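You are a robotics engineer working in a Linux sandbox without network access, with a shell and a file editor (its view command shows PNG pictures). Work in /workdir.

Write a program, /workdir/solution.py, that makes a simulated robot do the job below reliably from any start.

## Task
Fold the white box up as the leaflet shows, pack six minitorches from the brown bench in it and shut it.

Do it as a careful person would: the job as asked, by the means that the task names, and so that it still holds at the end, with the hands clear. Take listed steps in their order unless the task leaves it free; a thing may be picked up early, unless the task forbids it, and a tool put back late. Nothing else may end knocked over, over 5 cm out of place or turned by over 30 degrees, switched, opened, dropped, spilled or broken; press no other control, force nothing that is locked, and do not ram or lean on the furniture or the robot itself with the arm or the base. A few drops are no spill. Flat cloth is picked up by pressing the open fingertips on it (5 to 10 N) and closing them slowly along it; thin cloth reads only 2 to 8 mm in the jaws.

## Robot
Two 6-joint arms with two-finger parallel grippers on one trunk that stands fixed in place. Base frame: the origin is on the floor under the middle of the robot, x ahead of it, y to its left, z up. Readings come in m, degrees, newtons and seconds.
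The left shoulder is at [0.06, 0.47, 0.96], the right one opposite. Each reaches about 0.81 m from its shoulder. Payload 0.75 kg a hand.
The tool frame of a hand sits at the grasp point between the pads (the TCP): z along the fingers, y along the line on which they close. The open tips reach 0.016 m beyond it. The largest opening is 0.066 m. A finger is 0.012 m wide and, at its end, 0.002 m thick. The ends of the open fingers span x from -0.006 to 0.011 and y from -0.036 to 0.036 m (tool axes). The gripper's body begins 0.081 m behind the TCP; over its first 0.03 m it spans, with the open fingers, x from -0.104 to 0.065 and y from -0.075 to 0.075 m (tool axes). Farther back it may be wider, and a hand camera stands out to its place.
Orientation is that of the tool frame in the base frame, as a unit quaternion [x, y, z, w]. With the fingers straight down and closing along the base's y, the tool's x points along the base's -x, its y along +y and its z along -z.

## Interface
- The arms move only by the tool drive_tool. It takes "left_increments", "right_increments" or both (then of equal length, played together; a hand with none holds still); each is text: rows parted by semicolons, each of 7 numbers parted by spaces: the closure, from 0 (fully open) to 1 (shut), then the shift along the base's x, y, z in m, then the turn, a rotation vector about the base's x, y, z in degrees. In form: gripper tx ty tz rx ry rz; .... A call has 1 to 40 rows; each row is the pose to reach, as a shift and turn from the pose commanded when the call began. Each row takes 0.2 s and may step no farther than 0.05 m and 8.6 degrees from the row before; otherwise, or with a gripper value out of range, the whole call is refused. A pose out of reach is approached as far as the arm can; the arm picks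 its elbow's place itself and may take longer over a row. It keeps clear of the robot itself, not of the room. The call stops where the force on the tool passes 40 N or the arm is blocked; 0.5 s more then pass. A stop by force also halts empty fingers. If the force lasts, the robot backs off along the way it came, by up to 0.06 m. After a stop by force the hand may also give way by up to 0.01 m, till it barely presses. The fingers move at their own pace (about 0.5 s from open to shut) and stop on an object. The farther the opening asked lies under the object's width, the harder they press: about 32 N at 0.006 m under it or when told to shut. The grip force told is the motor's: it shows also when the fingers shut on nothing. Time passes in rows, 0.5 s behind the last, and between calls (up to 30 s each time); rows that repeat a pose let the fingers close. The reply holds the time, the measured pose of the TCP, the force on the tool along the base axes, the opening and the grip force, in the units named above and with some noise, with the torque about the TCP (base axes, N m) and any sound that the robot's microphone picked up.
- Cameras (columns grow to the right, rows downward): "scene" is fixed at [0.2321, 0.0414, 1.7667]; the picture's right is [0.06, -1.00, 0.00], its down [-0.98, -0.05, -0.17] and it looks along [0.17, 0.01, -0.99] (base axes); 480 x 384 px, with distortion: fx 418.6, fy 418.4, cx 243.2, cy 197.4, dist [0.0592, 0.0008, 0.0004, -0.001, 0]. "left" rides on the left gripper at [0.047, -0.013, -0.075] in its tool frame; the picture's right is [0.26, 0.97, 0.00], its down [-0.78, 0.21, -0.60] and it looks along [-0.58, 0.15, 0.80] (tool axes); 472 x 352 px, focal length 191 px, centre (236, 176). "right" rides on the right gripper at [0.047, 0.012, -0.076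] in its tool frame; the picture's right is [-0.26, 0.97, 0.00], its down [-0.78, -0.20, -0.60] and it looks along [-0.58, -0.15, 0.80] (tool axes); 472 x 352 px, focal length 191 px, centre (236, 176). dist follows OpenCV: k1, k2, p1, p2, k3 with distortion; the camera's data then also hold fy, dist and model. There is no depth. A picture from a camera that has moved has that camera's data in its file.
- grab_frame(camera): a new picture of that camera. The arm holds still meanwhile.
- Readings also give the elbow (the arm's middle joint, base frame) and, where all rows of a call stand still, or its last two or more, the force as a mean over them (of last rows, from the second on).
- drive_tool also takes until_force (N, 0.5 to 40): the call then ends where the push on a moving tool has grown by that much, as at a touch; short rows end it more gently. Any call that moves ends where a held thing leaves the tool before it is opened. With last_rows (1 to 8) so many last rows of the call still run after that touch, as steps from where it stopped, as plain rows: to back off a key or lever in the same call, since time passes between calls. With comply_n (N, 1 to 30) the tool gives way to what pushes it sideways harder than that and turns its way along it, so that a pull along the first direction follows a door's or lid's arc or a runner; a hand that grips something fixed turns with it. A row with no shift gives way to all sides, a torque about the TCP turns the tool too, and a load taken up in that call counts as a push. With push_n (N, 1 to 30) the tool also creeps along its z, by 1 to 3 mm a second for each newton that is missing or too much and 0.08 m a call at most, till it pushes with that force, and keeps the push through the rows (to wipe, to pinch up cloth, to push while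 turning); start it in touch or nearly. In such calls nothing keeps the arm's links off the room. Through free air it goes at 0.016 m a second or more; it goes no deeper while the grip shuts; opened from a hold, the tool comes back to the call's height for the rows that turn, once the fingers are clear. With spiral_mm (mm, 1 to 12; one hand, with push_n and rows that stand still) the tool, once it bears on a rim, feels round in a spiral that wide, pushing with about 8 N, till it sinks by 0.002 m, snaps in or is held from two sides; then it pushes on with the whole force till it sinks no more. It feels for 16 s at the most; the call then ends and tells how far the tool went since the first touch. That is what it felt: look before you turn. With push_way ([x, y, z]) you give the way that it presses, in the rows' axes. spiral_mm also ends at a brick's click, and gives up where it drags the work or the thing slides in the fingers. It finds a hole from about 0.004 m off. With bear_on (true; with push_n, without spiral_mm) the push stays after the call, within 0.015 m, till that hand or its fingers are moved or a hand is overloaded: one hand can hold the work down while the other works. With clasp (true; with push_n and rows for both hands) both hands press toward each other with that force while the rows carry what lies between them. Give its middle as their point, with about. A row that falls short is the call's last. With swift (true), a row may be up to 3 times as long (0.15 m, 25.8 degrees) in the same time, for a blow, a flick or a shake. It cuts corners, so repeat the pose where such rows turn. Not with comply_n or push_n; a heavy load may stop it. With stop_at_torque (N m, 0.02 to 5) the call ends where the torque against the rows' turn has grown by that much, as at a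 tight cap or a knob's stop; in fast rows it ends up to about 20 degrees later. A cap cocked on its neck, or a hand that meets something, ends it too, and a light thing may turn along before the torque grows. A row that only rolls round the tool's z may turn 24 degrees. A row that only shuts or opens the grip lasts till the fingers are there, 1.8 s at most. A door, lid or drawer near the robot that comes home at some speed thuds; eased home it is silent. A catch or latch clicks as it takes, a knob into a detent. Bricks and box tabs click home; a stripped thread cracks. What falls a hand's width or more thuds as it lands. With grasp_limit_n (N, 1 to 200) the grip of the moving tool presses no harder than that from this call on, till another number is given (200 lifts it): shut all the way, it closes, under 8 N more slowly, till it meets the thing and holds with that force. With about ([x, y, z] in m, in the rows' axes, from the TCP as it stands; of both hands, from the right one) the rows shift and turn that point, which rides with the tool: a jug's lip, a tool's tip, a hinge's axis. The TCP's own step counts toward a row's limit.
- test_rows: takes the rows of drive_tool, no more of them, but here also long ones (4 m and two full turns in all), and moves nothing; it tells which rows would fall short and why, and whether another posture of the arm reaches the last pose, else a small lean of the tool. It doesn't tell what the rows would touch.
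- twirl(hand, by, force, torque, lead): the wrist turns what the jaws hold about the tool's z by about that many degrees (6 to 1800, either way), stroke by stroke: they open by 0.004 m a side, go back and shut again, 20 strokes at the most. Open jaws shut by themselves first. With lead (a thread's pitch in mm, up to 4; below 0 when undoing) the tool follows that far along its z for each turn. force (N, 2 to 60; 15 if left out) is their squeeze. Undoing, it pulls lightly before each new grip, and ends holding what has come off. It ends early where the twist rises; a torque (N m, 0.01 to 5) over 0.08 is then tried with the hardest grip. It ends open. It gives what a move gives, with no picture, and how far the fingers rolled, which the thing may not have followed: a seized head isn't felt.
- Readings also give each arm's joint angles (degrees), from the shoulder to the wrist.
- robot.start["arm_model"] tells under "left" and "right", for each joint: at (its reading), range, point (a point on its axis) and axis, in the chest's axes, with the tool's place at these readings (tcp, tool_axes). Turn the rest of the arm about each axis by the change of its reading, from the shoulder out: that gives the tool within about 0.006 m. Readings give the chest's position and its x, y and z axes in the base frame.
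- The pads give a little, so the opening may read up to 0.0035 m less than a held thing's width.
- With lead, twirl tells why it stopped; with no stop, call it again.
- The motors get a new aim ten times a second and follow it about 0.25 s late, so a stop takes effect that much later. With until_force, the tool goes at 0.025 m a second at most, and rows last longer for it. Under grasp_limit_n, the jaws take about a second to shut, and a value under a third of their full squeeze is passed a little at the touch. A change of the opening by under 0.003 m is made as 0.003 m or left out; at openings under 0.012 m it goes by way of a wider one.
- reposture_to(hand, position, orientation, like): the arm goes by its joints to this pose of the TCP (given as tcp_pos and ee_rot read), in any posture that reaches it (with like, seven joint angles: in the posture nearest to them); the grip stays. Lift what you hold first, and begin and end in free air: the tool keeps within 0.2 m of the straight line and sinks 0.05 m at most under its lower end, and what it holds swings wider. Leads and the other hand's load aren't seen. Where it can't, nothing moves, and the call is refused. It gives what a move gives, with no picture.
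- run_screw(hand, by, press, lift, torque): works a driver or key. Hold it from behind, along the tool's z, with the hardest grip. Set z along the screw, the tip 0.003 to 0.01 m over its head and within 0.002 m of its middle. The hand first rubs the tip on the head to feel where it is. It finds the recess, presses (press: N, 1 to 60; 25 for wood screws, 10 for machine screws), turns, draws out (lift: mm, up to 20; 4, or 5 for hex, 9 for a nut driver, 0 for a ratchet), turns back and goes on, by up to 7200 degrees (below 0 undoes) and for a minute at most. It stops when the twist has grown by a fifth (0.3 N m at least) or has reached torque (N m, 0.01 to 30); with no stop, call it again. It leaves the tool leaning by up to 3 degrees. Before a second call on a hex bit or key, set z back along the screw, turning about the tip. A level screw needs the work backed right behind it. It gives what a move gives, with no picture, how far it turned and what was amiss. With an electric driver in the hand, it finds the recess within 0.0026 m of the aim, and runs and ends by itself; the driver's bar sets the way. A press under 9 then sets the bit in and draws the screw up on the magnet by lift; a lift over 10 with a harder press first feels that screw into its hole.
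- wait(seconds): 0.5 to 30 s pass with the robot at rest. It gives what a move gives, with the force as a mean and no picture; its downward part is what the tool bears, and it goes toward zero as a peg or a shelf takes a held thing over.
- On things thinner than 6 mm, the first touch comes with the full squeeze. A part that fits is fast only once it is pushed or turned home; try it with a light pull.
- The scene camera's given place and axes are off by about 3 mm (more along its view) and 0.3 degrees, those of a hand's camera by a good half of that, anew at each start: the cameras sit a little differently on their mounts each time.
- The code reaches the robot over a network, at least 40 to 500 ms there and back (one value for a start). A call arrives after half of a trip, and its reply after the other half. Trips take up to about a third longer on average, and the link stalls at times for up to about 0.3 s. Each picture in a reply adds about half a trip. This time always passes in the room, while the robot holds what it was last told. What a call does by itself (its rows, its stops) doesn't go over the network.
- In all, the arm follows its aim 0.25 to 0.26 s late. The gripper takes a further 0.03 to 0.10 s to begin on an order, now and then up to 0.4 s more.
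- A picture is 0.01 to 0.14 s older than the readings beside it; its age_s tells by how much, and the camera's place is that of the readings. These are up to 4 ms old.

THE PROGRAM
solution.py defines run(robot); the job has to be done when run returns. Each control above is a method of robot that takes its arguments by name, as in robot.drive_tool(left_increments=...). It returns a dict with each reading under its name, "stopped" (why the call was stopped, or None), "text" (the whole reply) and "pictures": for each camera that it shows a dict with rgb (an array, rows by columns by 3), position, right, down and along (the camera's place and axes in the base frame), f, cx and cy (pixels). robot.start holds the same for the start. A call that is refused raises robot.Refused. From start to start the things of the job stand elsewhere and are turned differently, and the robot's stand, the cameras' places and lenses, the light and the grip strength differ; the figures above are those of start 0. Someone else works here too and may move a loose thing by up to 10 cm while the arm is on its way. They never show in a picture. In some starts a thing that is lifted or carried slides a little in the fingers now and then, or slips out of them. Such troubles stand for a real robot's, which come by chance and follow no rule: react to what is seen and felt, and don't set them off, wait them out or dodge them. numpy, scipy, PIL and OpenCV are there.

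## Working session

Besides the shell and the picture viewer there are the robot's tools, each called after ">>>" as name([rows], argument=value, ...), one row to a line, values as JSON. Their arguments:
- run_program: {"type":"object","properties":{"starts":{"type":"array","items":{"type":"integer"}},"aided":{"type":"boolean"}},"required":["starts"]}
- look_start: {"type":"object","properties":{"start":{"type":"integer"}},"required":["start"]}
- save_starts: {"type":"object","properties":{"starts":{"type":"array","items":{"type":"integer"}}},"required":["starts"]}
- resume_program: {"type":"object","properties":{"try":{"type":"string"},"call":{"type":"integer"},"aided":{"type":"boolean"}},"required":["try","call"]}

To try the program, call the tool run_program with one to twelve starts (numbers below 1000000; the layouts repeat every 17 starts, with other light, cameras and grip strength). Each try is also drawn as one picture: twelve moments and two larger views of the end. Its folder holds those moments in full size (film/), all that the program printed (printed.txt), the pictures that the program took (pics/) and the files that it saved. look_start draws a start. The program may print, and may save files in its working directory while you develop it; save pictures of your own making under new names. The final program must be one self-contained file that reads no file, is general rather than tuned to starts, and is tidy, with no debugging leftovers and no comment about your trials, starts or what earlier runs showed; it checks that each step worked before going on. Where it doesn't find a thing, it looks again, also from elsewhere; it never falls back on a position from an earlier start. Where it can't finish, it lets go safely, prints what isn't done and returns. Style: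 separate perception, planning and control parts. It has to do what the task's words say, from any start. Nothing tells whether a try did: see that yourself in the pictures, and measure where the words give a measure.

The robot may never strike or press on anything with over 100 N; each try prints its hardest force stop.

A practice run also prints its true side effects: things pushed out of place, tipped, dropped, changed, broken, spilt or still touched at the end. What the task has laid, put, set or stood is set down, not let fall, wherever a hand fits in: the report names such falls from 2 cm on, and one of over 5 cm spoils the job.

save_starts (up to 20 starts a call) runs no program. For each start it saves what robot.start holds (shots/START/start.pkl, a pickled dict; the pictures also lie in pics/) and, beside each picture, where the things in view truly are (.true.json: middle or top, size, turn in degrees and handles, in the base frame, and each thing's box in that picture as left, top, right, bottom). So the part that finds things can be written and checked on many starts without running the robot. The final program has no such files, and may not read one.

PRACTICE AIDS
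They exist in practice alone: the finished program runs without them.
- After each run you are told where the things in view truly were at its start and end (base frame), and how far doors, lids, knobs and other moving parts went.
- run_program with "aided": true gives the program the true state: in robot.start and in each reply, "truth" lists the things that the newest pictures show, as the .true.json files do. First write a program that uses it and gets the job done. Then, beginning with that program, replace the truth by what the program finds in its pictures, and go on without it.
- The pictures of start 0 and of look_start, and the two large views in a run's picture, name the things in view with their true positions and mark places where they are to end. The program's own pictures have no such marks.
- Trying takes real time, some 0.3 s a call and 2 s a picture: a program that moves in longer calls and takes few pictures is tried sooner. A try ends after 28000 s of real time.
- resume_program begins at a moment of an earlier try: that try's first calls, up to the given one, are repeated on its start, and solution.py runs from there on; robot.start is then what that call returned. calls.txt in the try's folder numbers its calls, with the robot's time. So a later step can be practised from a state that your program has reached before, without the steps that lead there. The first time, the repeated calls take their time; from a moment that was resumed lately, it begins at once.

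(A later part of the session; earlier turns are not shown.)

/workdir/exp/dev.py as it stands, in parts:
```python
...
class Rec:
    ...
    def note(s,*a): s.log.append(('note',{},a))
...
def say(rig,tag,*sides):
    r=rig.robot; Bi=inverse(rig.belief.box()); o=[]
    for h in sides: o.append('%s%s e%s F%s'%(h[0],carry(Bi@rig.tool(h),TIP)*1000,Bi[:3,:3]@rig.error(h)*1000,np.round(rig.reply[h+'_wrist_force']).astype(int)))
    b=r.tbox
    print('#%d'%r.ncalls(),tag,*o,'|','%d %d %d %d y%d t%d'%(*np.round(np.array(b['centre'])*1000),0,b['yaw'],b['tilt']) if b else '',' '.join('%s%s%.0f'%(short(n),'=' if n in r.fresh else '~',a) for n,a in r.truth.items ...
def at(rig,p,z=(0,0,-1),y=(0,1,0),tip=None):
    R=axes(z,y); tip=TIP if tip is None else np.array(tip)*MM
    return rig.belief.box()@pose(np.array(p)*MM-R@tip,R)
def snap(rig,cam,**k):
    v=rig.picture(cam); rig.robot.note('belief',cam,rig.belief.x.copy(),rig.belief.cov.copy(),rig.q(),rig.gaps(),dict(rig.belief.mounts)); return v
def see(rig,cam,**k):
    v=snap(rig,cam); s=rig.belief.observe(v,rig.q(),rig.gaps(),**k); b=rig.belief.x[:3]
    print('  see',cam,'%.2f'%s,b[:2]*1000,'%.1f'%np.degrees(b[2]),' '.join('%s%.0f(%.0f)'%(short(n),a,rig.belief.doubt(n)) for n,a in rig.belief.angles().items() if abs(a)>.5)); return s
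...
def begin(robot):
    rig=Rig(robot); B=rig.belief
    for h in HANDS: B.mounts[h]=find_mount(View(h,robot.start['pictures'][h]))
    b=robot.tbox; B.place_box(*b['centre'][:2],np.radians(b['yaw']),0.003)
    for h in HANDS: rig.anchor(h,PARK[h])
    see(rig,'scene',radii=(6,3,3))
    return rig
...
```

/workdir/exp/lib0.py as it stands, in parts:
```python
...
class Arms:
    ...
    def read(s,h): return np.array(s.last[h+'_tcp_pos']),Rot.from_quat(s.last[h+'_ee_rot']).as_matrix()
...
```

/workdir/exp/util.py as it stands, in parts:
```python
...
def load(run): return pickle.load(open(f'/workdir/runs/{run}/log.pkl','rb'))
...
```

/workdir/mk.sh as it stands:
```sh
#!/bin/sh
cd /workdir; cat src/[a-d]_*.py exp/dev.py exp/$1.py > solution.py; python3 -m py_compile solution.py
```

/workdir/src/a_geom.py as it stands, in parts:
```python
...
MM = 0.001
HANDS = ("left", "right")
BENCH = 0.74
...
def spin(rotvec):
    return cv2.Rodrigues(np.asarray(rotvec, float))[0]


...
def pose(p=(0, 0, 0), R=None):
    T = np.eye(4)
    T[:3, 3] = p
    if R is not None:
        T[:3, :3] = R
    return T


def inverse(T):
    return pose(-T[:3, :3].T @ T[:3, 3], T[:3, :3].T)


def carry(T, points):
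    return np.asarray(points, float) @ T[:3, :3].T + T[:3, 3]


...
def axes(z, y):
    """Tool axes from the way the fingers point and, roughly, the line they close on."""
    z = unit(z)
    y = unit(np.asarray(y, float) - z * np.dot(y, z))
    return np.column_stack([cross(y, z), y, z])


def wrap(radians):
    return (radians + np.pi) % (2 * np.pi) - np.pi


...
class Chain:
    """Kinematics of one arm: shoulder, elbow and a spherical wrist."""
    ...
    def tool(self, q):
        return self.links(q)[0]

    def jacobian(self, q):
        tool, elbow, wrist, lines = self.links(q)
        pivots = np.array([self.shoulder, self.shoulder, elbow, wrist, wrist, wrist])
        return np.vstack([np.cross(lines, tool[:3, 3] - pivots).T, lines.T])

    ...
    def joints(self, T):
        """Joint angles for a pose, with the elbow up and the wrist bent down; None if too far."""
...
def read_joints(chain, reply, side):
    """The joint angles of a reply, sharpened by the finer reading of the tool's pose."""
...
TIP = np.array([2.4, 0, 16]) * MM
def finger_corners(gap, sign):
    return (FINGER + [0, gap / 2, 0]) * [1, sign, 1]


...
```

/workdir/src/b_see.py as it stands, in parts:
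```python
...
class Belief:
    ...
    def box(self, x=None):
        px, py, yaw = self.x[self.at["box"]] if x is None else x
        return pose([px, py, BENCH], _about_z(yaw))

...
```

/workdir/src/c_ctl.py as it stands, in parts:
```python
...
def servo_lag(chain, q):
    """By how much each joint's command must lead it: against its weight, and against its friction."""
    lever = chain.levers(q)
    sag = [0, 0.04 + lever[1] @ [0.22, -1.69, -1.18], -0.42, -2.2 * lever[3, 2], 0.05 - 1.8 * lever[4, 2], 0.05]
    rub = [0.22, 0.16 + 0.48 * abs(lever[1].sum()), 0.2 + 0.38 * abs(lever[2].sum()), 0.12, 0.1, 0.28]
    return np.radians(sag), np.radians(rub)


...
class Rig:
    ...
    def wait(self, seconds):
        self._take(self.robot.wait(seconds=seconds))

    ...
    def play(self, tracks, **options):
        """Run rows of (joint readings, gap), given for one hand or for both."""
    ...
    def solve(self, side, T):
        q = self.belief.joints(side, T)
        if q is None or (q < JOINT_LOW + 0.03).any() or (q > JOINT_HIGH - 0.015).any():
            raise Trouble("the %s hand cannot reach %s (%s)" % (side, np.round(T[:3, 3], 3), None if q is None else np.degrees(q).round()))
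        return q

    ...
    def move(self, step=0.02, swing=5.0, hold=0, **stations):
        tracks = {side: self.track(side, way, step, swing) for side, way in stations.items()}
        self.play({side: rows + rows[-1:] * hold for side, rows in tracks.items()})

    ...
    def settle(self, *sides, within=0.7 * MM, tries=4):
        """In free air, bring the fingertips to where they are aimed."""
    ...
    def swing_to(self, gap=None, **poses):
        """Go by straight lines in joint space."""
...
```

```bash
cd /workdir && cat > exp/e5.py <<'EOF'
def low(rig,p,z,y,gap=0):
    """tip middle over p[:2], lowest finger corner at p[2]"""
    R=axes(z,y); c=np.vstack([finger_corners(gap,s) for s in(1,-1)])
    drop=((c-TIP)@R.T)[:,2].min()*1000
    return at(rig,(p[0],p[1],p[2]-drop),z,y)
def main(robot):
    rig=begin(robot); B=rig.belief
    X=(-1,0,0); dn=(0,0,-1); zr=(0,0.8,-1); XL=(1,0,0)
    rig.swing_to(right=at(rig,(-20,-60,110),zr,X)); see(rig,'right',radii=(25,16,10,6,3,3))
    rig.swing_to(left=at(rig,(-120,120,110),dn,(0,1,0))); see(rig,'left',radii=(25,16,10,6,3,3))
    rig.move(right=[(low(rig,(20,-65,30),zr,X),0.04)],left=[at(rig,(-160,50,40),dn,XL)]); say(rig,'hover',*HANDS)
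    rig.settle(*HANDS); say(rig,'settled',*HANDS); see(rig,'left'); see(rig,'right')
    for z in (6,3,1,-1): rig.move(right=[low(rig,(20,-65,z),zr,X)],step=.005); say(rig,f'z{z}','right')
    lean=(0.5,0,-1)
    rig.move(left=[(low(rig,(-157,40,8),lean,XL),0)],step=.01); rig.settle('left'); say(rig,'low','left')
    for z in (3,1,0): rig.move(left=[low(rig,(-156,40,z),lean,XL)],step=.005); say(rig,f'z{z}','left')
    for x,z in ((-152,.3),(-149,.3),(-146,.3),(-144,1),(-143,4),(-142,8),(-140,13),(-135,20),(-125,25),(-115,28),(-108,30)):
        rig.move(left=[low(rig,(x,40,z),lean,XL)],step=.004); say(rig,f'{x},{z}','left')
    snap(rig,'right')
    for x in (-105,-95,-85,-75):
        rig.move(left=[low(rig,(x,40,30 if x<-80 else 22),lean,XL)],step=.008); say(rig,f'{x}','left')
        rig.move(left=[low(rig,(-150,40,30),lean,XL)],step=.015); say(rig,'back','left')
        rig.wait(5); say(rig,'wait')
    rig.wait(30); say(rig,'wait')
    snap(rig,'right');snap(rig,'left');snap(rig,'scene')
EOF
./mk.sh e5
```

```text
(no output)
```

>>> run_program(starts=[0], aided=true)

```text
start 0: the program ran to its end; ended at 117 s after 54 calls; force stops 0; side effects: sample box is still touched; picture: runs/009_start0/film.png
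truly, at the start (base frame, m): white box middle [0.453, 0.084, 0.741], turned 4.0 degrees; minitorch middle [0.413, -0.22, 0.749], turned 10.0 degrees; white box inside top [0.453, 0.086, 0.743], turned 4.0 degrees; minitorch middle [0.619, -0.194, 0.749], turned 16.0 degrees; minitorch middle [0.356, -0.164, 0.749], turned -7.0 degrees; minitorch middle [0.314, -0.24, 0.749], turned 4.0 degrees; minitorch middle [0.605, -0.136, 0.749], turned -3.0 degrees; minitorch middle [0.457, -0.165, 0.749], turned -4.0 degrees; white box left side middle [0.328, 0.075, 0.741], turned to 0.0 degrees (shut 90.0, open 0.0); white box left back ear middle [0.32, 0.184, 0.741], turned to 0.0 degrees (shut 90.0, open 0.0); white box left front ear middle [0.336, -0.038, 0.741], turned to -0.0 degrees (shut 90.0, open 0.0); white box back wall middle [0.445, 0.194, 0.741], turned to -0.0 degrees (shut 90.0, open 0.0); white box front wall middle [0.462, -0.026, 0.741], turned to -0.0 degrees (shut 90.0, open 0.0); white box left lid wing middle [0.321, 0.294, 0.741], turned to 0.0 degrees (shut 90.0, open 0.0); white box wall top middle [0.464, -0.054, 0.741], turned to -0.0 degrees (shut 90.0, open 0.0); white box inner wall middle [0.466, -0.081, 0.741], turned to -0.0 degrees (shut 90.0, open 0.0)
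truly, at the end (base frame, m): white box middle [0.458, 0.085, 0.741], turned 3.0 degrees; minitorch middle [0.413, -0.22, 0.749], turned 10.0 degrees; white box inside top [0.458, 0.087, 0.743], turned 3.0 degrees; minitorch middle [0.619, -0.194, 0.749], turned 16.0 degrees; minitorch middle [0.356, -0.164, 0.749], turned -7.0 degrees; minitorch middle [0.314, -0.24, 0.749], turned 4.0 degrees; minitorch middle [0.605, -0.136, 0.749], turned -3.0 degrees; minitorch middle [0.457, -0.165, 0.749], turned -4.0 degrees; white box front wall middle [0.464, -0.025, 0.741], turned to 0.0 degrees (shut 90.0, open 0.0); white box left side middle [0.332, 0.078, 0.742], turned to 0.1 degrees (shut 90.0, open 0.0); white box wall top middle [0.466, -0.052, 0.742], turned to -0.0 degrees (shut 90.0, open 0.0); white box left back ear middle [0.326, 0.188, 0.742], turned to -0.0 degrees (shut 90.0, open 0.0); white box inner wall middle [0.468, -0.079, 0.742], turned to -0.0 degrees (shut 90.0, open 0.0); white box right front ear middle [0.59, -0.019, 0.741], turned to 0.0 degrees (shut 90.0, open 0.0); white box right side middle [0.583, 0.093, 0.741], turned to 0.0 degrees (shut 90.0, open 0.0); white box left front ear middle [0.339, -0.034, 0.742], turned to -0.0 degrees (shut 90.0, open 0.0)
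truly, parts that move: white box left side turns from 90 (shut) to 0 (open) degrees: 0 at the start, 0 to 0.1 on the way, 0.1 at the end; white box left back ear turns from 90 (shut) to 0 (open) degrees: 0 at the start, 0 to 0 on the way, -0 at the end; white box left front ear turns from 90 (shut) to 0 (open) degrees: -0 at the start, -0 to -0 on the way, -0 at the end; white box back wall turns from 90 (shut) to 0 (open) degrees: -0 at the start, -0 to -0 on the way, 0 at the end; white box front wall turns from 90 (shut) to 0 (open) degrees: -0 at the start, -0 to -0 on the way, 0 at the end; white box left lid wing turns from 90 (shut) to 0 (open) degrees: 0 at the start, 0 to 0 on the way, 0 at the end; white box wall top turns from 90 (shut) to 0 (open) degrees: -0 at the start, -0 to -0 on the way, -0 at the end; white box inner wall turns from 90 (shut) to 0 (open) degrees: -0 at the start, -0 to -0 on the way, -0 at the end
1 0 y4 t0 
  see left 0.95 [453.7  83.9] 4.0 
  see right 1.00 [453.4  83.7] 4.0 
#15 z6 r[ 21.2 -64.2   9.9] e[1.2 0.8 0.7] F[-12  -8   4] | 453 84 741 0 y4 t0 
#16 z3 r[ 21.4 -64.2   7.4] e[1.4 0.8 1.3] F[-11  -8   6] | 453 84 741 0 y4 t0 
#17 z1 r[ 21.7 -63.8   7.4] e[1.7 1.2 3.2] F[-12 -10   8] | 453 84 741 0 y4 t0 
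#18 z-1 r[ 21.9 -63.7   7.1] e[1.9 1.3 5. ] F[-13 -11   8] | 453 84 741 0 y4 t0 
#23 low l[-157.    39.1    9. ] e[ 0.  -0.9 -0. ] F[-1  0 -6] | 454 85 741 0 y4 t0 
#24 z3 l[-155.    38.     5.6] e[ 1.  -2.   1.6] F[-3  3  4] | 454 85 741 0 y4 t0 
#25 z1 l[-154.8   38.1    3.7] e[ 1.2 -1.9  1.7] F[-2  3  5] | 454 85 741 0 y4 t0 
#26 z0 l[-154.8   38.2    3.1] e[ 1.2 -1.8  2.2] F[-1  4  4] | 454 85 741 0 y4 t0 
#27 -152,0.3 l[-150.9   39.4    1.6] e[ 1.1 -0.6  0.3] F[-4  8  4] | 454 85 741 0 y4 t0 
#28 -149,0.3 l[-150.1   39.6    1. ] e[-1.1 -0.4 -0.3] F[-4  8  4] | 454 85 742 0 y4 t0 
#29 -146,0.3 l[-149.4   39.2    0.8] e[-3.4 -0.8 -0.5] F[-7  8  6] | 455 85 741 0 y4 t0 
#30 -144,1 l[-147.5   38.6    1. ] e[-3.5 -1.4 -1. ] F[-3  2  0] | 456 85 741 0 y4 t0 
#31 -143,4 l[-142.    39.8    5.4] e[ 1.  -0.2  0.4] F[-1  0 -6] | 458 85 742 0 y3 t0 
#32 -142,8 l[-141.4   39.1   10.3] e[ 0.6 -0.9  1.3] F[-1  0 -7] | 458 85 742 0 y3 t0 
#33 -140,13 l[-139.1   40.    14.6] e[0.9 0.  0.6] F[-1  0 -7] | 458 85 741 0 y3 t0 
#34 -135,20 l[-134.9   39.6   21.7] e[ 0.1 -0.4  0.7] F[ 0  0 -6] | 458 85 741 0 y3 t0 
#35 -125,25 l[-124.8   40.8   26.7] e[0.2 0.8 0.7] F[-2  1 -6] | 458 85 741 0 y3 t0 
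#36 -115,28 l[-114.7   41.7   29.1] e[0.3 1.7 0.1] F[-3  3 -2] | 458 85 741 0 y3 t0 
#37 -108,30 l[-107.3   40.2   31.9] e[0.7 0.2 0.9] F[-5  7  3] | 458 85 741 0 y3 t0 
#39 -105 l[-104.    40.6   31.1] e[1.  0.6 0.2] F[-5  8  3] | 458 85 741 0 y3 t0 
#40 back l[-147.2   41.    32.2] e[2.7 1.  1.2] F[ 4 -7 -6] | 458 85 741 0 y3 t0 
#41 wait | 458 85 741 0 y3 t0 
#42 -95 l[-95.5  40.1  30.6] e[-0.5  0.1 -0.4] F[-5  7  3] | 458 85 741 0 y3 t0 
#43 back l[-148.9   39.3   31.6] e[ 1.1 -0.7  0.6] F[ 4 -9 -6] | 458 85 741 0 y3 t0 
#44 wait | 458 85 741 0 y3 t0 
#45 -85 l[-84.7  41.   30.5] e[ 0.3  1.  -0.5] F[-6  8  3] | 458 85 741 0 y3 t0 
#46 back l[-148.2   40.5   32.4] e[1.8 0.5 1.5] F[ 4 -7 -6] | 458 85 741 0 y3 t0 
#47 wait | 458 85 741 0 y3 t0 
#48 -75 l[-74.9  40.3  24. ] e[0.1 0.3 1. ] F[-6  7  3] | 458 85 741 0 y3 t0 
#49 back l[-147.9   40.2   32.1] e[2.1 0.2 1.1] F[ 4 -9 -7] | 458 85 741 0 y3 t0 
#50 wait | 458 85 741 0 y3 t0 
#51 wait | 458 85 741 0 y3 t0
```

```bash
cd /workdir && cat exp/util.py | head -80; ls exp; cat runs/009_start0/calls.txt | sed -n 20,34p | cut -c1-250
```

```text
import numpy as np, pickle, cv2
from scipy.spatial.transform import Rotation as Rot
np.set_printoptions(precision=4,suppress=True,linewidth=200)
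def load(run): return pickle.load(open(f'/workdir/runs/{run}/log.pkl','rb'))
def shots(L):
    out=[];last=L[0][2]
    for n,k,r in L[1:]:
        if n=='note': continue
        if 'time_s' in r: last=r
        if n=='grab_frame': out.append((k['camera'],r['pictures'][k['camera']],last,r))
    return out
def camR(p):
    R=np.column_stack([p['right'],p['down'],p['along']]); u,_,v=np.linalg.svd(R); return u@v
def proj(p,P,R=None,t=None):
    if R is None: R=camR(p); t=p['position']
    q=(np.asarray(P)-t)@R; x=q[...,0]/q[...,2]; y=q[...,1]/q[...,2]
    if 'dist' in p:
        k1,k2,p1,p2,k3=p['dist']; r=x*x+y*y; s=1+r*(k1+r*(k2+r*k3))
        x,y=x*s+2*p1*x*y+p2*(r+2*x*x),y*s+p1*(r+2*y*y)+2*p2*x*y
    return np.stack([p['f']*x+p['cx'],p.get('fy',p['f'])*y+p['cy']],-1)
def Rz(d):
    a=np.radians(d); return np.array([[np.cos(a),-np.sin(a),0],[np.sin(a),np.cos(a),0],[0,0,1]])
dev.py
e1.py
e2.py
e3.py
e4.py
e5.py
kin.py
lib0.py
util.py
20 30.9 s drive_tool
21 31.8 s drive_tool
22 32.7 s drive_tool
23 33.5 s drive_tool
24 34.6 s drive_tool
25 35.5 s drive_tool
26 36.4 s drive_tool
27 37.5 s drive_tool
28 38.3 s drive_tool
29 39.2 s drive_tool
30 40.1 s drive_tool
31 41.0 s drive_tool
32 42.1 s drive_tool
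33 43.1 s drive_tool
34 44.4 s drive_tool
```

View /workdir/runs/009_start0/film.png

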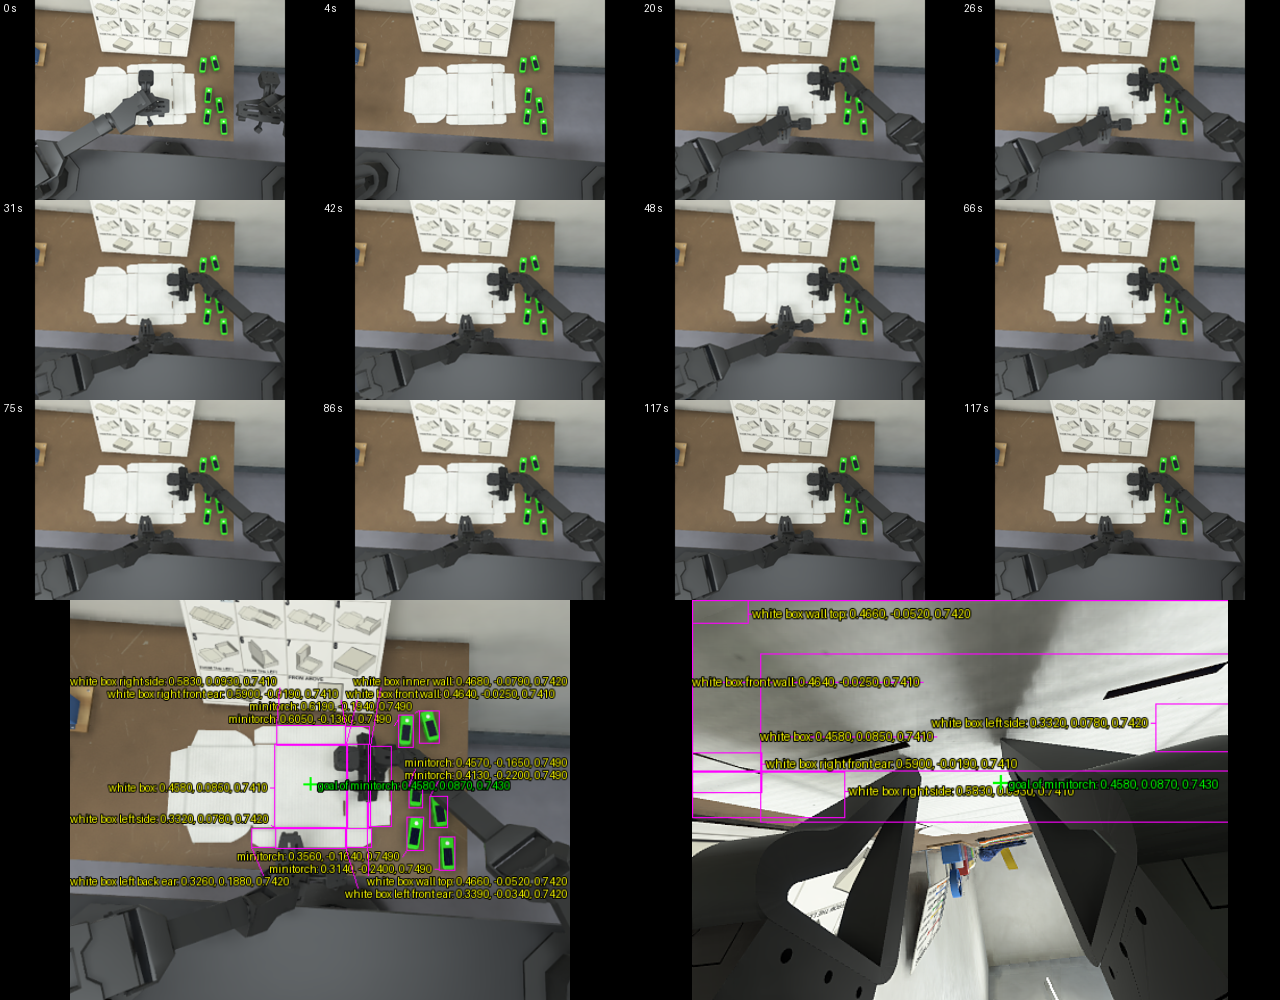

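```bash
cd /workdir && cat > exp/stiff.py <<'EOF'
import pickle,sys
exec(open('/workdir/src/a_geom.py').read()); exec(open('/workdir/src/b_see.py').read()); exec(open('/workdir/src/c_ctl.py').read())
np.set_printoptions(precision=2,suppress=True,linewidth=200)
D=[]
for run in ['009_start0','008_start0']:
    L=pickle.load(open(f'/workdir/runs/{run}/log.pkl','rb'))
    ch={h:Chain(h,L[0][2]) for h in HANDS}; cmd={}
    for n,k,r in L[1:]:
        if n=='reposture_to': cmd[k['hand']]=pose(k['position'],Rotation.from_quat(k['orientation']).as_matrix())
        if n=='drive_tool':
            for h in HANDS:
                if h+'_increments' in k:
                    row=np.array(k[h+'_increments'].split(';')[-1].split(),float)
                    cmd[h]=pose(cmd[h][:3,3]+row[1:4],spin(np.radians(row[4:]))@cmd[h][:3,:3])
                    q=read_joints(ch[h],r,h); qc=ch[h].joints(cmd[h]); 
                    tau=-ch[h].jacobian(q).T@np.r_[r[h+'_wrist_force'],r[h+'_wrist_torque']]
                    D.append((wrap(qc-q)-servo_lag(ch[h],q)[0],tau))
e=np.array([d[0] for d in D]); t=np.array([d[1] for d in D])
for j in range(6):
    A=np.c_[e[:,j],np.ones(len(e))]; s,res,_,_=np.linalg.lstsq(A,t[:,j],rcond=None)
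    print(j,s,np.std(A@s-t[:,j]),np.std(t[:,j]),np.degrees(np.std(e[:,j])))
EOF
python3 exp/stiff.py
```

```text
0 [35.32 -0.49] 0.9272227363955297 0.9465570440725902 0.3088056040679079
1 [82.31 -1.  ] 0.9391931035836345 1.4249063181453583 0.7459396811691344
2 [198.8   -0.35] 1.2703286013645112 2.0553439829021887 0.465673176015212
3 [22.96  0.03] 0.3262661251307512 0.3464441366367177 0.2907500716884559
4 [-84.52  -1.02] 1.5753644440540782 1.6034925370298792 0.20271056713991203
5 [ 6.83 -0.06] 0.0624589075948063 0.08024482708506299 0.42270054264433027
```

```bash
cd /workdir && cat >> exp/dev.py <<'EOF'
def low(rig,p,z,y,gap=0):
    """tip middle over p[:2], lowest finger corner at p[2]"""
    R=axes(z,y); c=np.vstack([finger_corners(gap,s) for s in(1,-1)])
    drop=((c-TIP)@R.T)[:,2].min()*1000
    return at(rig,(p[0],p[1],p[2]-drop),z,y)
def dq(rig,h): a=rig.arms[h]; print('    dq',h,np.round(np.degrees(a.goal-a.q)*10))
EOF
cat > exp/e6.py <<'EOF'
def main(robot):
    rig=begin(robot); B=rig.belief
    X=(-1,0,0); dn=(0,0,-1); zr=(0,0.7,-1); XL=(1,0,0)
    rig.swing_to(right=at(rig,(-20,-60,110),zr,X)); see(rig,'right',radii=(25,16,10,6,3,3))
    rig.swing_to(left=at(rig,(-120,120,110),dn,(0,1,0))); see(rig,'left',radii=(25,16,10,6,3,3))
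    rig.move(right=[(low(rig,(-10,-65,30),zr,X),0.04)],left=[at(rig,(-160,50,40),dn,XL)])
    rig.settle(*HANDS); see(rig,'left'); see(rig,'right')
    for z in (5,-2,-9): rig.move(right=[low(rig,(-10,-65,z),zr,X)],step=.005); say(rig,f'z{z}','right'); dq(rig,'right')
    lean=(0.5,0,-1); Y=-10
    rig.move(left=[(low(rig,(-160,Y,8),lean,XL),0)],step=.01); rig.settle('left')
    for z in (2,0.5): rig.move(left=[low(rig,(-158,Y,z),lean,XL)],step=.005); say(rig,f'z{z}','left')
    for x,z in ((-150,.8),(-146,.8),(-142,.8),(-138,.8),(-138,2),(-138,4),(-137,7),(-136,10),(-134,15),(-130,20),(-120,25),(-110,28)):
        rig.move(left=[low(rig,(x,Y,z),lean,XL)],step=.004); say(rig,f'{x},{z}','left'); dq(rig,'left')
    snap(rig,'right')
EOF
./mk.sh e6
```

```text
(no output)
```

>>> run_program(starts=[0], aided=true)

```text
start 0: the program ran to its end; ended at 46 s after 35 calls; force stops 0; side effects: sample box is still touched; picture: runs/010_start0/film.png
truly, at the start (base frame, m): white box middle [0.453, 0.084, 0.741], turned 4.0 degrees; minitorch middle [0.413, -0.22, 0.749], turned 10.0 degrees; white box inside top [0.453, 0.086, 0.743], turned 4.0 degrees; minitorch middle [0.619, -0.194, 0.749], turned 16.0 degrees; minitorch middle [0.356, -0.164, 0.749], turned -7.0 degrees; minitorch middle [0.314, -0.24, 0.749], turned 4.0 degrees; minitorch middle [0.605, -0.136, 0.749], turned -3.0 degrees; minitorch middle [0.457, -0.165, 0.749], turned -4.0 degrees; white box left side middle [0.328, 0.075, 0.741], turned to 0.0 degrees (shut 90.0, open 0.0); white box left back ear middle [0.32, 0.184, 0.741], turned to 0.0 degrees (shut 90.0, open 0.0); white box left front ear middle [0.336, -0.038, 0.741], turned to -0.0 degrees (shut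 90.0, open 0.0); white box back wall middle [0.445, 0.194, 0.741], turned to -0.0 degrees (shut 90.0, open 0.0); white box front wall middle [0.462, -0.026, 0.741], turned to -0.0 degrees (shut 90.0, open 0.0); white box left lid wing middle [0.321, 0.294, 0.741], turned to 0.0 degrees (shut 90.0, open 0.0); white box wall top middle [0.464, -0.054, 0.741], turned to -0.0 degrees (shut 90.0, open 0.0); white box inner wall middle [0.466, -0.081, 0.741], turned to -0.0 degrees (shut 90.0, open 0.0)
truly, at the end (base frame, m): white box middle [0.458, 0.09, 0.741], turned 4.0 degrees; minitorch middle [0.413, -0.22, 0.749], turned 10.0 degrees; white box inside top [0.458, 0.092, 0.743], turned 4.0 degrees; minitorch middle [0.619, -0.194, 0.749], turned 16.0 degrees; minitorch middle [0.356, -0.164, 0.749], turned -7.0 degrees; minitorch middle [0.314, -0.24, 0.749], turned 4.0 degrees; minitorch middle [0.605, -0.136, 0.749], turned -3.0 degrees; minitorch middle [0.457, -0.165, 0.749], turned -4.0 degrees; white box left side middle [0.332, 0.081, 0.741], turned to 0.0 degrees (shut 90.0, open 0.0); white box front wall middle [0.465, -0.021, 0.742], turned to 0.0 degrees (shut 90.0, open 0.0); white box wall top middle [0.467, -0.048, 0.742], turned to -0.0 degrees (shut 90.0, open 0.0); white box inner wall middle [0.469, -0.075, 0.742], turned to -0.0 degrees (shut 90.0, open 0.0); white box left front ear middle [0.34, -0.031, 0.742], turned to 0.0 degrees (shut 90.0, open 0.0); white box left back ear middle [0.325, 0.191, 0.742], turned to 0.0 degrees (shut 90.0, open 0.0); white box right front ear middle [0.591, -0.014, 0.742], turned to 0.0 degrees (shut 90.0, open 0.0); white box right side middle [0.583, 0.099, 0.742], turned to 0.0 degrees (shut 90.0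, open 0.0)
truly, parts that move: white box left side turns from 90 (shut) to 0 (open) degrees: 0 at the start, 0 to 0 on the way, 0 at the end; white box left back ear turns from 90 (shut) to 0 (open) degrees: 0 at the start, 0 to 0 on the way, 0 at the end; white box left front ear turns from 90 (shut) to 0 (open) degrees: -0 at the start, -0 to -0 on the way, 0 at the end; white box back wall turns from 90 (shut) to 0 (open) degrees: -0 at the start, -0 to -0 on the way, -0 at the end; white box front wall turns from 90 (shut) to 0 (open) degrees: -0 at the start, -0 to -0 on the way, 0 at the end; white box left lid wing turns from 90 (shut) to 0 (open) degrees: 0 at the start, 0 to 0 on the way, 0 at the end; white box wall top turns from 90 (shut) to 0 (open) degrees: -0 at the start, -0 to -0 on the way, -0 at the end; white box inner wall turns from 90 (shut) to 0 (open) degrees: -0 at the start, -0 to -0 on the way, -0 at the end
  see scene 0.96 [452.9  83.9] 4.1 
  see right 0.98 [452.6  83.4] 4.1 
  see left 0.93 [453.1  83.8] 4.0 
  see left 0.96 [453.5  83.7] 4.0 
  see right 1.00 [453.3  83.5] 4.0 
#14 z5 r[ -9.6 -65.3   7.6] e[ 0.4 -0.3 -0.3] F[-11 -10   6] | 453 84 741 0 y4 t0 
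    dq right [ 1. -0. -1. -2.  1.  0.]
#15 z-2 r[ -7.4 -63.1   6.7] e[2.6 1.9 5.8] F[-12 -12   9] | 454 86 741 0 y4 t0 
    dq right [ 1.  4.  2. -5.  1.  2.]
#16 z-9 r[ -5.8 -60.8   6.7] e[ 4.2  4.2 12.8] F[-11 -12  14] | 455 88 741 0 y4 t0 
    dq right [ 1.  8.  6. -4. -4. -1.]
#21 z2 l[-158.6  -12.1    3.1] e[-0.6 -2.1  0.2] F[-5  8  4] | 456 89 741 0 y4 t0 
#22 z0.5 l[-158.1  -11.9    2.5] e[-0.2 -1.9  1. ] F[-3  7  4] | 456 89 741 0 y4 t0 
#23 -150,0.8 l[-151.2   -9.9    1.3] e[-1.2  0.1 -0.5] F[-4  8  4] | 456 89 741 0 y4 t0 
    dq left [-2.  0. -3.  5.  2. -5.]
#24 -146,0.8 l[-147.9  -11.     1.8] e[-1.9 -1.   0.1] F[-4  8  4] | 456 89 741 0 y4 t0 
    dq left [-4.  0. -1.  5.  1. -5.]
#25 -142,0.8 l[-147.5  -11.7    1.3] e[-5.5 -1.7 -0.5] F[-6  8  3] | 456 89 741 0 y4 t0 
    dq left [-8.  1. -3.  3.  2. -4.]
#26 -138,0.8 l[-146.6  -13.4    0.8] e[-8.6 -3.4 -1. ] F[-8  9  4] | 457 90 741 0 y4 t0 
    dq left [-11.  -0.  -2.   2.   1.  -4.]
#27 -138,2 l[-146.3  -12.7    1.1] e[-8.3 -2.7 -1.9] F[-3 -3  0] | 457 90 741 0 y4 t0 
    dq left [-10.  -2.  -1.  -2.  -0.  -0.]
#28 -138,4 l[-138.6  -10.5    4.4] e[-0.6 -0.5 -0.6] F[ 1 -5 -6] | 458 90 741 0 y4 t0 
    dq left [-1. -1. -0.  3.  1. -2.]
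#29 -137,7 l[-137.5  -10.4    7.5] e[-0.5 -0.4 -0.5] F[-2  0 -6] | 458 90 741 0 y4 t0 
    dq left [-2. -2.  2.  1. -3.  2.]
#30 -136,10 l[-136.3  -10.8   10.9] e[-0.3 -0.8 -0. ] F[ 0  1 -6] | 458 90 741 0 y4 t0 
    dq left [-2. -2.  4.  0. -5.  2.]
#31 -134,15 l[-134.4  -11.6   16.9] e[-0.4 -1.6  0.9] F[ 0 -3 -6] | 458 90 741 0 y4 t0 
    dq left [-2. -1.  4.  0. -4.  2.]
#32 -130,20 l[-129.4  -11.4   21.8] e[ 0.6 -1.4  0.8] F[ 0 -2 -7] | 458 90 741 0 y4 t0 
    dq left [-1. -0.  1.  4.  1. -1.]
#33 -120,25 l[-120.5  -10.9   26.3] e[-0.5 -0.9  0.3] F[-2  1 -6] | 458 90 741 0 y4 t0 
    dq left [-2. -0.  0.  4.  0. -1.]
#34 -110,28 l[-111.3   -9.9   28.5] e[-1.3  0.1 -0.5] F[-4  8  2] | 458 90 741 0 y4 t0 
    dq left [-1.  1. -2.  0.  2. -1.]
```

```bash
cd /workdir && cat > exp/e6.py <<'EOF'
def main(robot):
    rig=begin(robot); B=rig.belief
    X=(-1,0,0); dn=(0,0,-1); zr=(0,0.7,-1); XL=(1,0,0)
    rig.swing_to(right=at(rig,(-20,-60,110),zr,X)); see(rig,'right',radii=(25,16,10,6,3,3))
    rig.swing_to(left=at(rig,(-120,120,110),dn,(0,1,0))); see(rig,'left',radii=(25,16,10,6,3,3))
    rig.move(right=[(low(rig,(20,-65,30),zr,X),0.04)],left=[at(rig,(-160,50,40),dn,XL)])
    rig.settle(*HANDS); see(rig,'left'); see(rig,'right')
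    for d in (0,1,2): rig.move(right=[low(rig,(20-2*d,-65-2*d,5-7*d),zr,X)],step=.005); say(rig,f'z{d}','right')
    lean=(0.25,0,-1); Y=20
    P=lambda x,z: at(rig,(x,Y,z),lean,XL,tip=(2.4,-33.2,16))
    def tell(t):
        say(rig,t); print('      pad',carry(inverse(B.box())@rig.tool('left'),np.array((2.4,-33.2,16))*MM)*1000,rig.reply['left_wrist_force'])
    rig.move(left=[P(-160,8)],step=.01); rig.settle('left')
    for z in (2,0.5): rig.move(left=[P(-158,z)],step=.005); tell(f'z{z}')
    for x,z in ((-150,1),(-146,1),(-142,1),(-139,1),(-139,2),(-139,4),(-138,7),(-137,10),(-135,15),(-132,20),(-126,28),(-118,35)):
        rig.move(left=[P(x,z)],step=.004); tell(f'{x},{z}')
    snap(rig,'right')
EOF
./mk.sh e6
```

```text
(no output)
```

>>> run_program(starts=[0], aided=true)

```text
start 0: the program ran to its end; ended at 48 s after 37 calls; force stops 0; side effects: sample box is still touched; picture: runs/011_start0/film.png
truly, at the start (base frame, m): white box middle [0.453, 0.084, 0.741], turned 4.0 degrees; minitorch middle [0.413, -0.22, 0.749], turned 10.0 degrees; white box inside top [0.453, 0.086, 0.743], turned 4.0 degrees; minitorch middle [0.619, -0.194, 0.749], turned 16.0 degrees; minitorch middle [0.356, -0.164, 0.749], turned -7.0 degrees; minitorch middle [0.314, -0.24, 0.749], turned 4.0 degrees; minitorch middle [0.605, -0.136, 0.749], turned -3.0 degrees; minitorch middle [0.457, -0.165, 0.749], turned -4.0 degrees; white box left side middle [0.328, 0.075, 0.741], turned to 0.0 degrees (shut 90.0, open 0.0); white box left back ear middle [0.32, 0.184, 0.741], turned to 0.0 degrees (shut 90.0, open 0.0); white box left front ear middle [0.336, -0.038, 0.741], turned to -0.0 degrees (shut 90.0, open 0.0); white box back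 wall middle [0.445, 0.194, 0.741], turned to -0.0 degrees (shut 90.0, open 0.0); white box front wall middle [0.462, -0.026, 0.741], turned to -0.0 degrees (shut 90.0, open 0.0); white box left lid wing middle [0.321, 0.294, 0.741], turned to 0.0 degrees (shut 90.0, open 0.0); white box wall top middle [0.464, -0.054, 0.741], turned to -0.0 degrees (shut 90.0, open 0.0); white box inner wall middle [0.466, -0.081, 0.741], turned to -0.0 degrees (shut 90.0, open 0.0)
truly, at the end (base frame, m): white box middle [0.455, 0.084, 0.741], turned 4.0 degrees; minitorch middle [0.413, -0.22, 0.749], turned 10.0 degrees; white box inside top [0.455, 0.086, 0.743], turned 4.0 degrees; minitorch middle [0.619, -0.194, 0.749], turned 16.0 degrees; minitorch middle [0.356, -0.164, 0.749], turned -7.0 degrees; minitorch middle [0.314, -0.24, 0.749], turned 4.0 degrees; minitorch middle [0.605, -0.136, 0.749], turned -3.0 degrees; minitorch middle [0.457, -0.165, 0.749], turned -4.0 degrees; white box front wall middle [0.463, -0.027, 0.741], turned to 0.0 degrees (shut 90.0, open 0.0); white box left side middle [0.33, 0.075, 0.742], turned to 1.0 degrees (shut 90.0, open 0.0); white box wall top middle [0.465, -0.054, 0.742], turned to -0.0 degrees (shut 90.0, open 0.0); white box inner wall middle [0.467, -0.081, 0.742], turned to -0.0 degrees (shut 90.0, open 0.0); white box left back ear middle [0.323, 0.185, 0.742], turned to 0.0 degrees (shut 90.0, open 0.0); white box right front ear middle [0.588, -0.02, 0.742], turned to 0.0 degrees (shut 90.0, open 0.0); white box right side middle [0.581, 0.093, 0.741], turned to 0.0 degrees (shut 90.0, open 0.0); white box back wall middle [0.448, 0.194, 0.741], turned to 0.0 degrees (shut 90.0, open 0.0)
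truly, parts that move: white box left side turns from 90 (shut) to 0 (open) degrees: 0 at the start, 0 to 3.5 on the way, 1 at the end; white box left back ear turns from 90 (shut) to 0 (open) degrees: 0 at the start, 0 to 0 on the way, 0 at the end; white box left front ear turns from 90 (shut) to 0 (open) degrees: -0 at the start, -0 to -0 on the way, 0 at the end; white box back wall turns from 90 (shut) to 0 (open) degrees: -0 at the start, -0 to -0 on the way, 0 at the end; white box front wall turns from 90 (shut) to 0 (open) degrees: -0 at the start, -0 to -0 on the way, 0 at the end; white box left lid wing turns from 90 (shut) to 0 (open) degrees: 0 at the start, 0 to 0 on the way, 0 at the end; white box wall top turns from 90 (shut) to 0 (open) degrees: -0 at the start, -0 to -0 on the way, -0 at the end; white box inner wall turns from 90 (shut) to 0 (open) degrees: -0 at the start, -0 to -0 on the way, -0 at the end
  see scene 0.96 [452.9  83.9] 4.1 
  see right 0.97 [452.7  83.4] 4.1 
  see left 0.92 [453.2  83.9] 4.0 
  see left 0.96 [453.5  83.9] 4.0 
  see right 0.98 [453.   83.5] 3.9 
#15 z0 r[ 20.9 -66.1   8.3] e[ 0.9 -1.1  0.4] F[-13 -11   5] | 453 84 741 0 y4 t0 
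#16 z1 r[ 21.7 -65.5   6.5] e[3.7 1.5 5.6] F[8 5 7] | 453 84 741 0 y4 t0 
#17 z2 r[ 21.9 -65.5   6.3] e[ 5.9  3.5 12.4] F[ 8  5 10] | 453 84 741 0 y4 t0 
#23 z2 | 453 84 741 0 y4 t0 
      pad [-156.6   20.7    2.3] [-4.8, 7.5, 3.1]
#24 z0.5 | 453 84 741 0 y4 t0 
      pad [-156.6   20.2    1.7] [-4.5, 6.9, 3.6]
#25 -150,1 | 453 84 741 0 y4 t0 
      pad [-149.8   20.4    1.9] [-5.9, 7.2, 3.5]
#26 -146,1 | 453 84 741 0 y4 t0 
      pad [-149.8   20.4    0.9] [-8.1, 8.4, 2.3]
#27 -142,1 | 453 84 741 0 y4 t0 
      pad [-149.5   19.9    0.6] [-10.3, 9.2, 2.8]
#28 -139,1 | 453 84 741 0 y4 t0 
      pad [-149.4   19.7    0.4] [-11.0, 10.1, 5.0]
#29 -139,2 | 454 84 741 0 y4 t0 NS=1
      pad [-148.4   20.     1.4] [-5.1, 1.8, -4.0]
#30 -139,4 | 455 84 741 0 y4 t0 NS=1
      pad [-147.9   19.8    1.7] [-2.9, -3.3, -7.7]
#31 -138,7 | 455 84 741 0 y4 t0 NS=4
      pad [-147.3   19.4    3.5] [-3.0, -3.3, -8.8]
#32 -137,10 | 455 84 741 0 y4 t0 NS=1
      pad [-136.1   20.8   10.7] [-0.9, 0.0, -6.1]
#33 -135,15 | 455 84 741 0 y4 t0 NS=1
      pad [-133.9   20.3   15.6] [-1.4, 0.1, -6.4]
#34 -132,20 | 455 84 741 0 y4 t0 NS=1
      pad [-131.4   20.9   21.2] [-1.1, -0.6, -6.0]
#35 -126,28 | 455 84 741 0 y4 t0 NS=1
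      pad [-125.4   21.8   28.8] [-0.9, 1.1, -7.0]
#36 -118,35 | 455 84 741 0 y4 t0 NS=1
      pad [-117.3   20.9   36.4] [-1.6, 0.1, -6.2]
```

```bash
cd /workdir && cat > exp/stiff.py <<'EOF'
import pickle,sys
exec(open('/workdir/src/a_geom.py').read()); exec(open('/workdir/src/b_see.py').read()); exec(open('/workdir/src/c_ctl.py').read())
from scipy.optimize import least_squares
np.set_printoptions(precision=2,suppress=True,linewidth=200)
D=[]
for run in sys.argv[1:]:
    L=pickle.load(open(f'/workdir/runs/{run}/log.pkl','rb'))
    ch={h:Chain(h,L[0][2]) for h in HANDS}; cmd={}
    for n,k,r in L[1:]:
        if n=='reposture_to': cmd[k['hand']]=pose(k['position'],Rotation.from_quat(k['orientation']).as_matrix())
        if n=='drive_tool':
            for h in HANDS:
                if h+'_increments' in k:
                    row=np.array(k[h+'_increments'].split(';')[-1].split(),float)
                    cmd[h]=pose(cmd[h][:3,3]+row[1:4],spin(np.radians(row[4:]))@cmd[h][:3,:3])
                    q=read_joints(ch[h],r,h); qc=ch[h].joints(cmd[h]); 
                    D.append((wrap(qc-q)-servo_lag(ch[h],q)[0],ch[h].jacobian(q),np.r_[r[h+'_wrist_force'],r[h+'_wrist_torque']]))
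def res(x,full=False):
    K=np.exp(x[:6]); w=np.exp(x[6]); lam=np.exp(x[7]); out=[]
    for e,J,W in D:
        S=np.r_[1,1,1,w,w,w]; Js=J*S[:,None]
        Wp=-S*np.linalg.solve(Js@Js.T+lam*np.eye(6),Js@(K*e))
        out.append((Wp-W)*np.r_[1,1,1,5,5,5])
    return np.array(out) if full else np.ravel(out)
for w,l in((.1,1e-3),(.02,1e-3),(1,1e-4)):
    s=least_squares(res,np.log([86,530,454,50,70,20,w,l]),loss='soft_l1'); print(np.exp(s.x[:7]),np.exp(s.x[7]),res(s.x,True).std(0),np.array([d[2] for d in D]).std(0))
EOF
python3 exp/stiff.py 009_start0 010_start0 011_start0 008_start0
```

```text
[ 61.9  221.51 613.52 149.15  97.14 265.8    0.04] 0.059484338324361986 [3.22 3.24 1.57 0.5  0.45 0.37] [6.31 7.48 5.   0.1  0.09 0.08]
[ 61.9  221.51 613.5  149.15  97.13 265.8    0.04] 0.05948020388365226 [3.22 3.24 1.57 0.5  0.45 0.37] [6.31 7.48 5.   0.1  0.09 0.08]
[ 61.9  221.53 613.56 149.14  97.14 265.76   0.04] 0.05949327829664775 [3.22 3.24 1.57 0.5  0.45 0.37] [6.31 7.48 5.   0.1  0.09 0.08]
```

```bash
cd /workdir && cat > exp/e7.py <<'EOF'
def main(robot):
    rig=begin(robot); B=rig.belief
    rng=np.random.default_rng(0)
    for p,z,y in (((0.36,0.50),(0,0,-1),(0,1,0)),((0.57,0.47),(0,0,-1),(1,0,0)),((0.58,0.47),(0.6,0,-1),(0,1,0)),((0.33,0.46),(0,0.6,-1),(1,0,0))):
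        R=axes(z,y); c=np.vstack([finger_corners(0,s) for s in(1,-1)]); drop=(c@R.T)[:,2].min()
        T=lambda h: pose([p[0],p[1],BENCH+h-drop],R)
        rig.swing_to(left=T(0.06),gap=0); rig.move(left=[T(0.006)],step=.015); rig.move(left=[T(-0.001)],step=.003)
        a=rig.arms['left']; J=a.chain.jacobian(a.q)[:3]; q0=a.q.copy(); K=np.array([86,530,454,60,70,20.])
        robot.note('begin')
        for F in ((0,0,-4),(0,0,-9),(0,0,-14),(0,0,-19),(3,0,-19),(6,0,-19),(9,0,-19),(4,0,-19),(0,0,-19),(-4,0,-19),(-8,0,-19),(0,0,-19),(0,4,-19),(0,8,-19),(0,0,-19),(0,-4,-19),(0,-8,-19),(0,0,-19),(0,0,-10)):
            rig.play({'left':[(q0+J.T@np.array(F,float)/K,0)]*3})
            print(F,np.array(rig.reply['left_wrist_force']),np.array(rig.reply['left_wrist_torque'])*10,(a.chain.tool(a.q)[:3,3]-a.chain.tool(q0)[:3,3])*1000,np.degrees(a.q-q0)*10)
        robot.note('end')
        rig.move(left=[T(0.06)],step=.015)
EOF
./mk.sh e7
```

```text
(no output)
```

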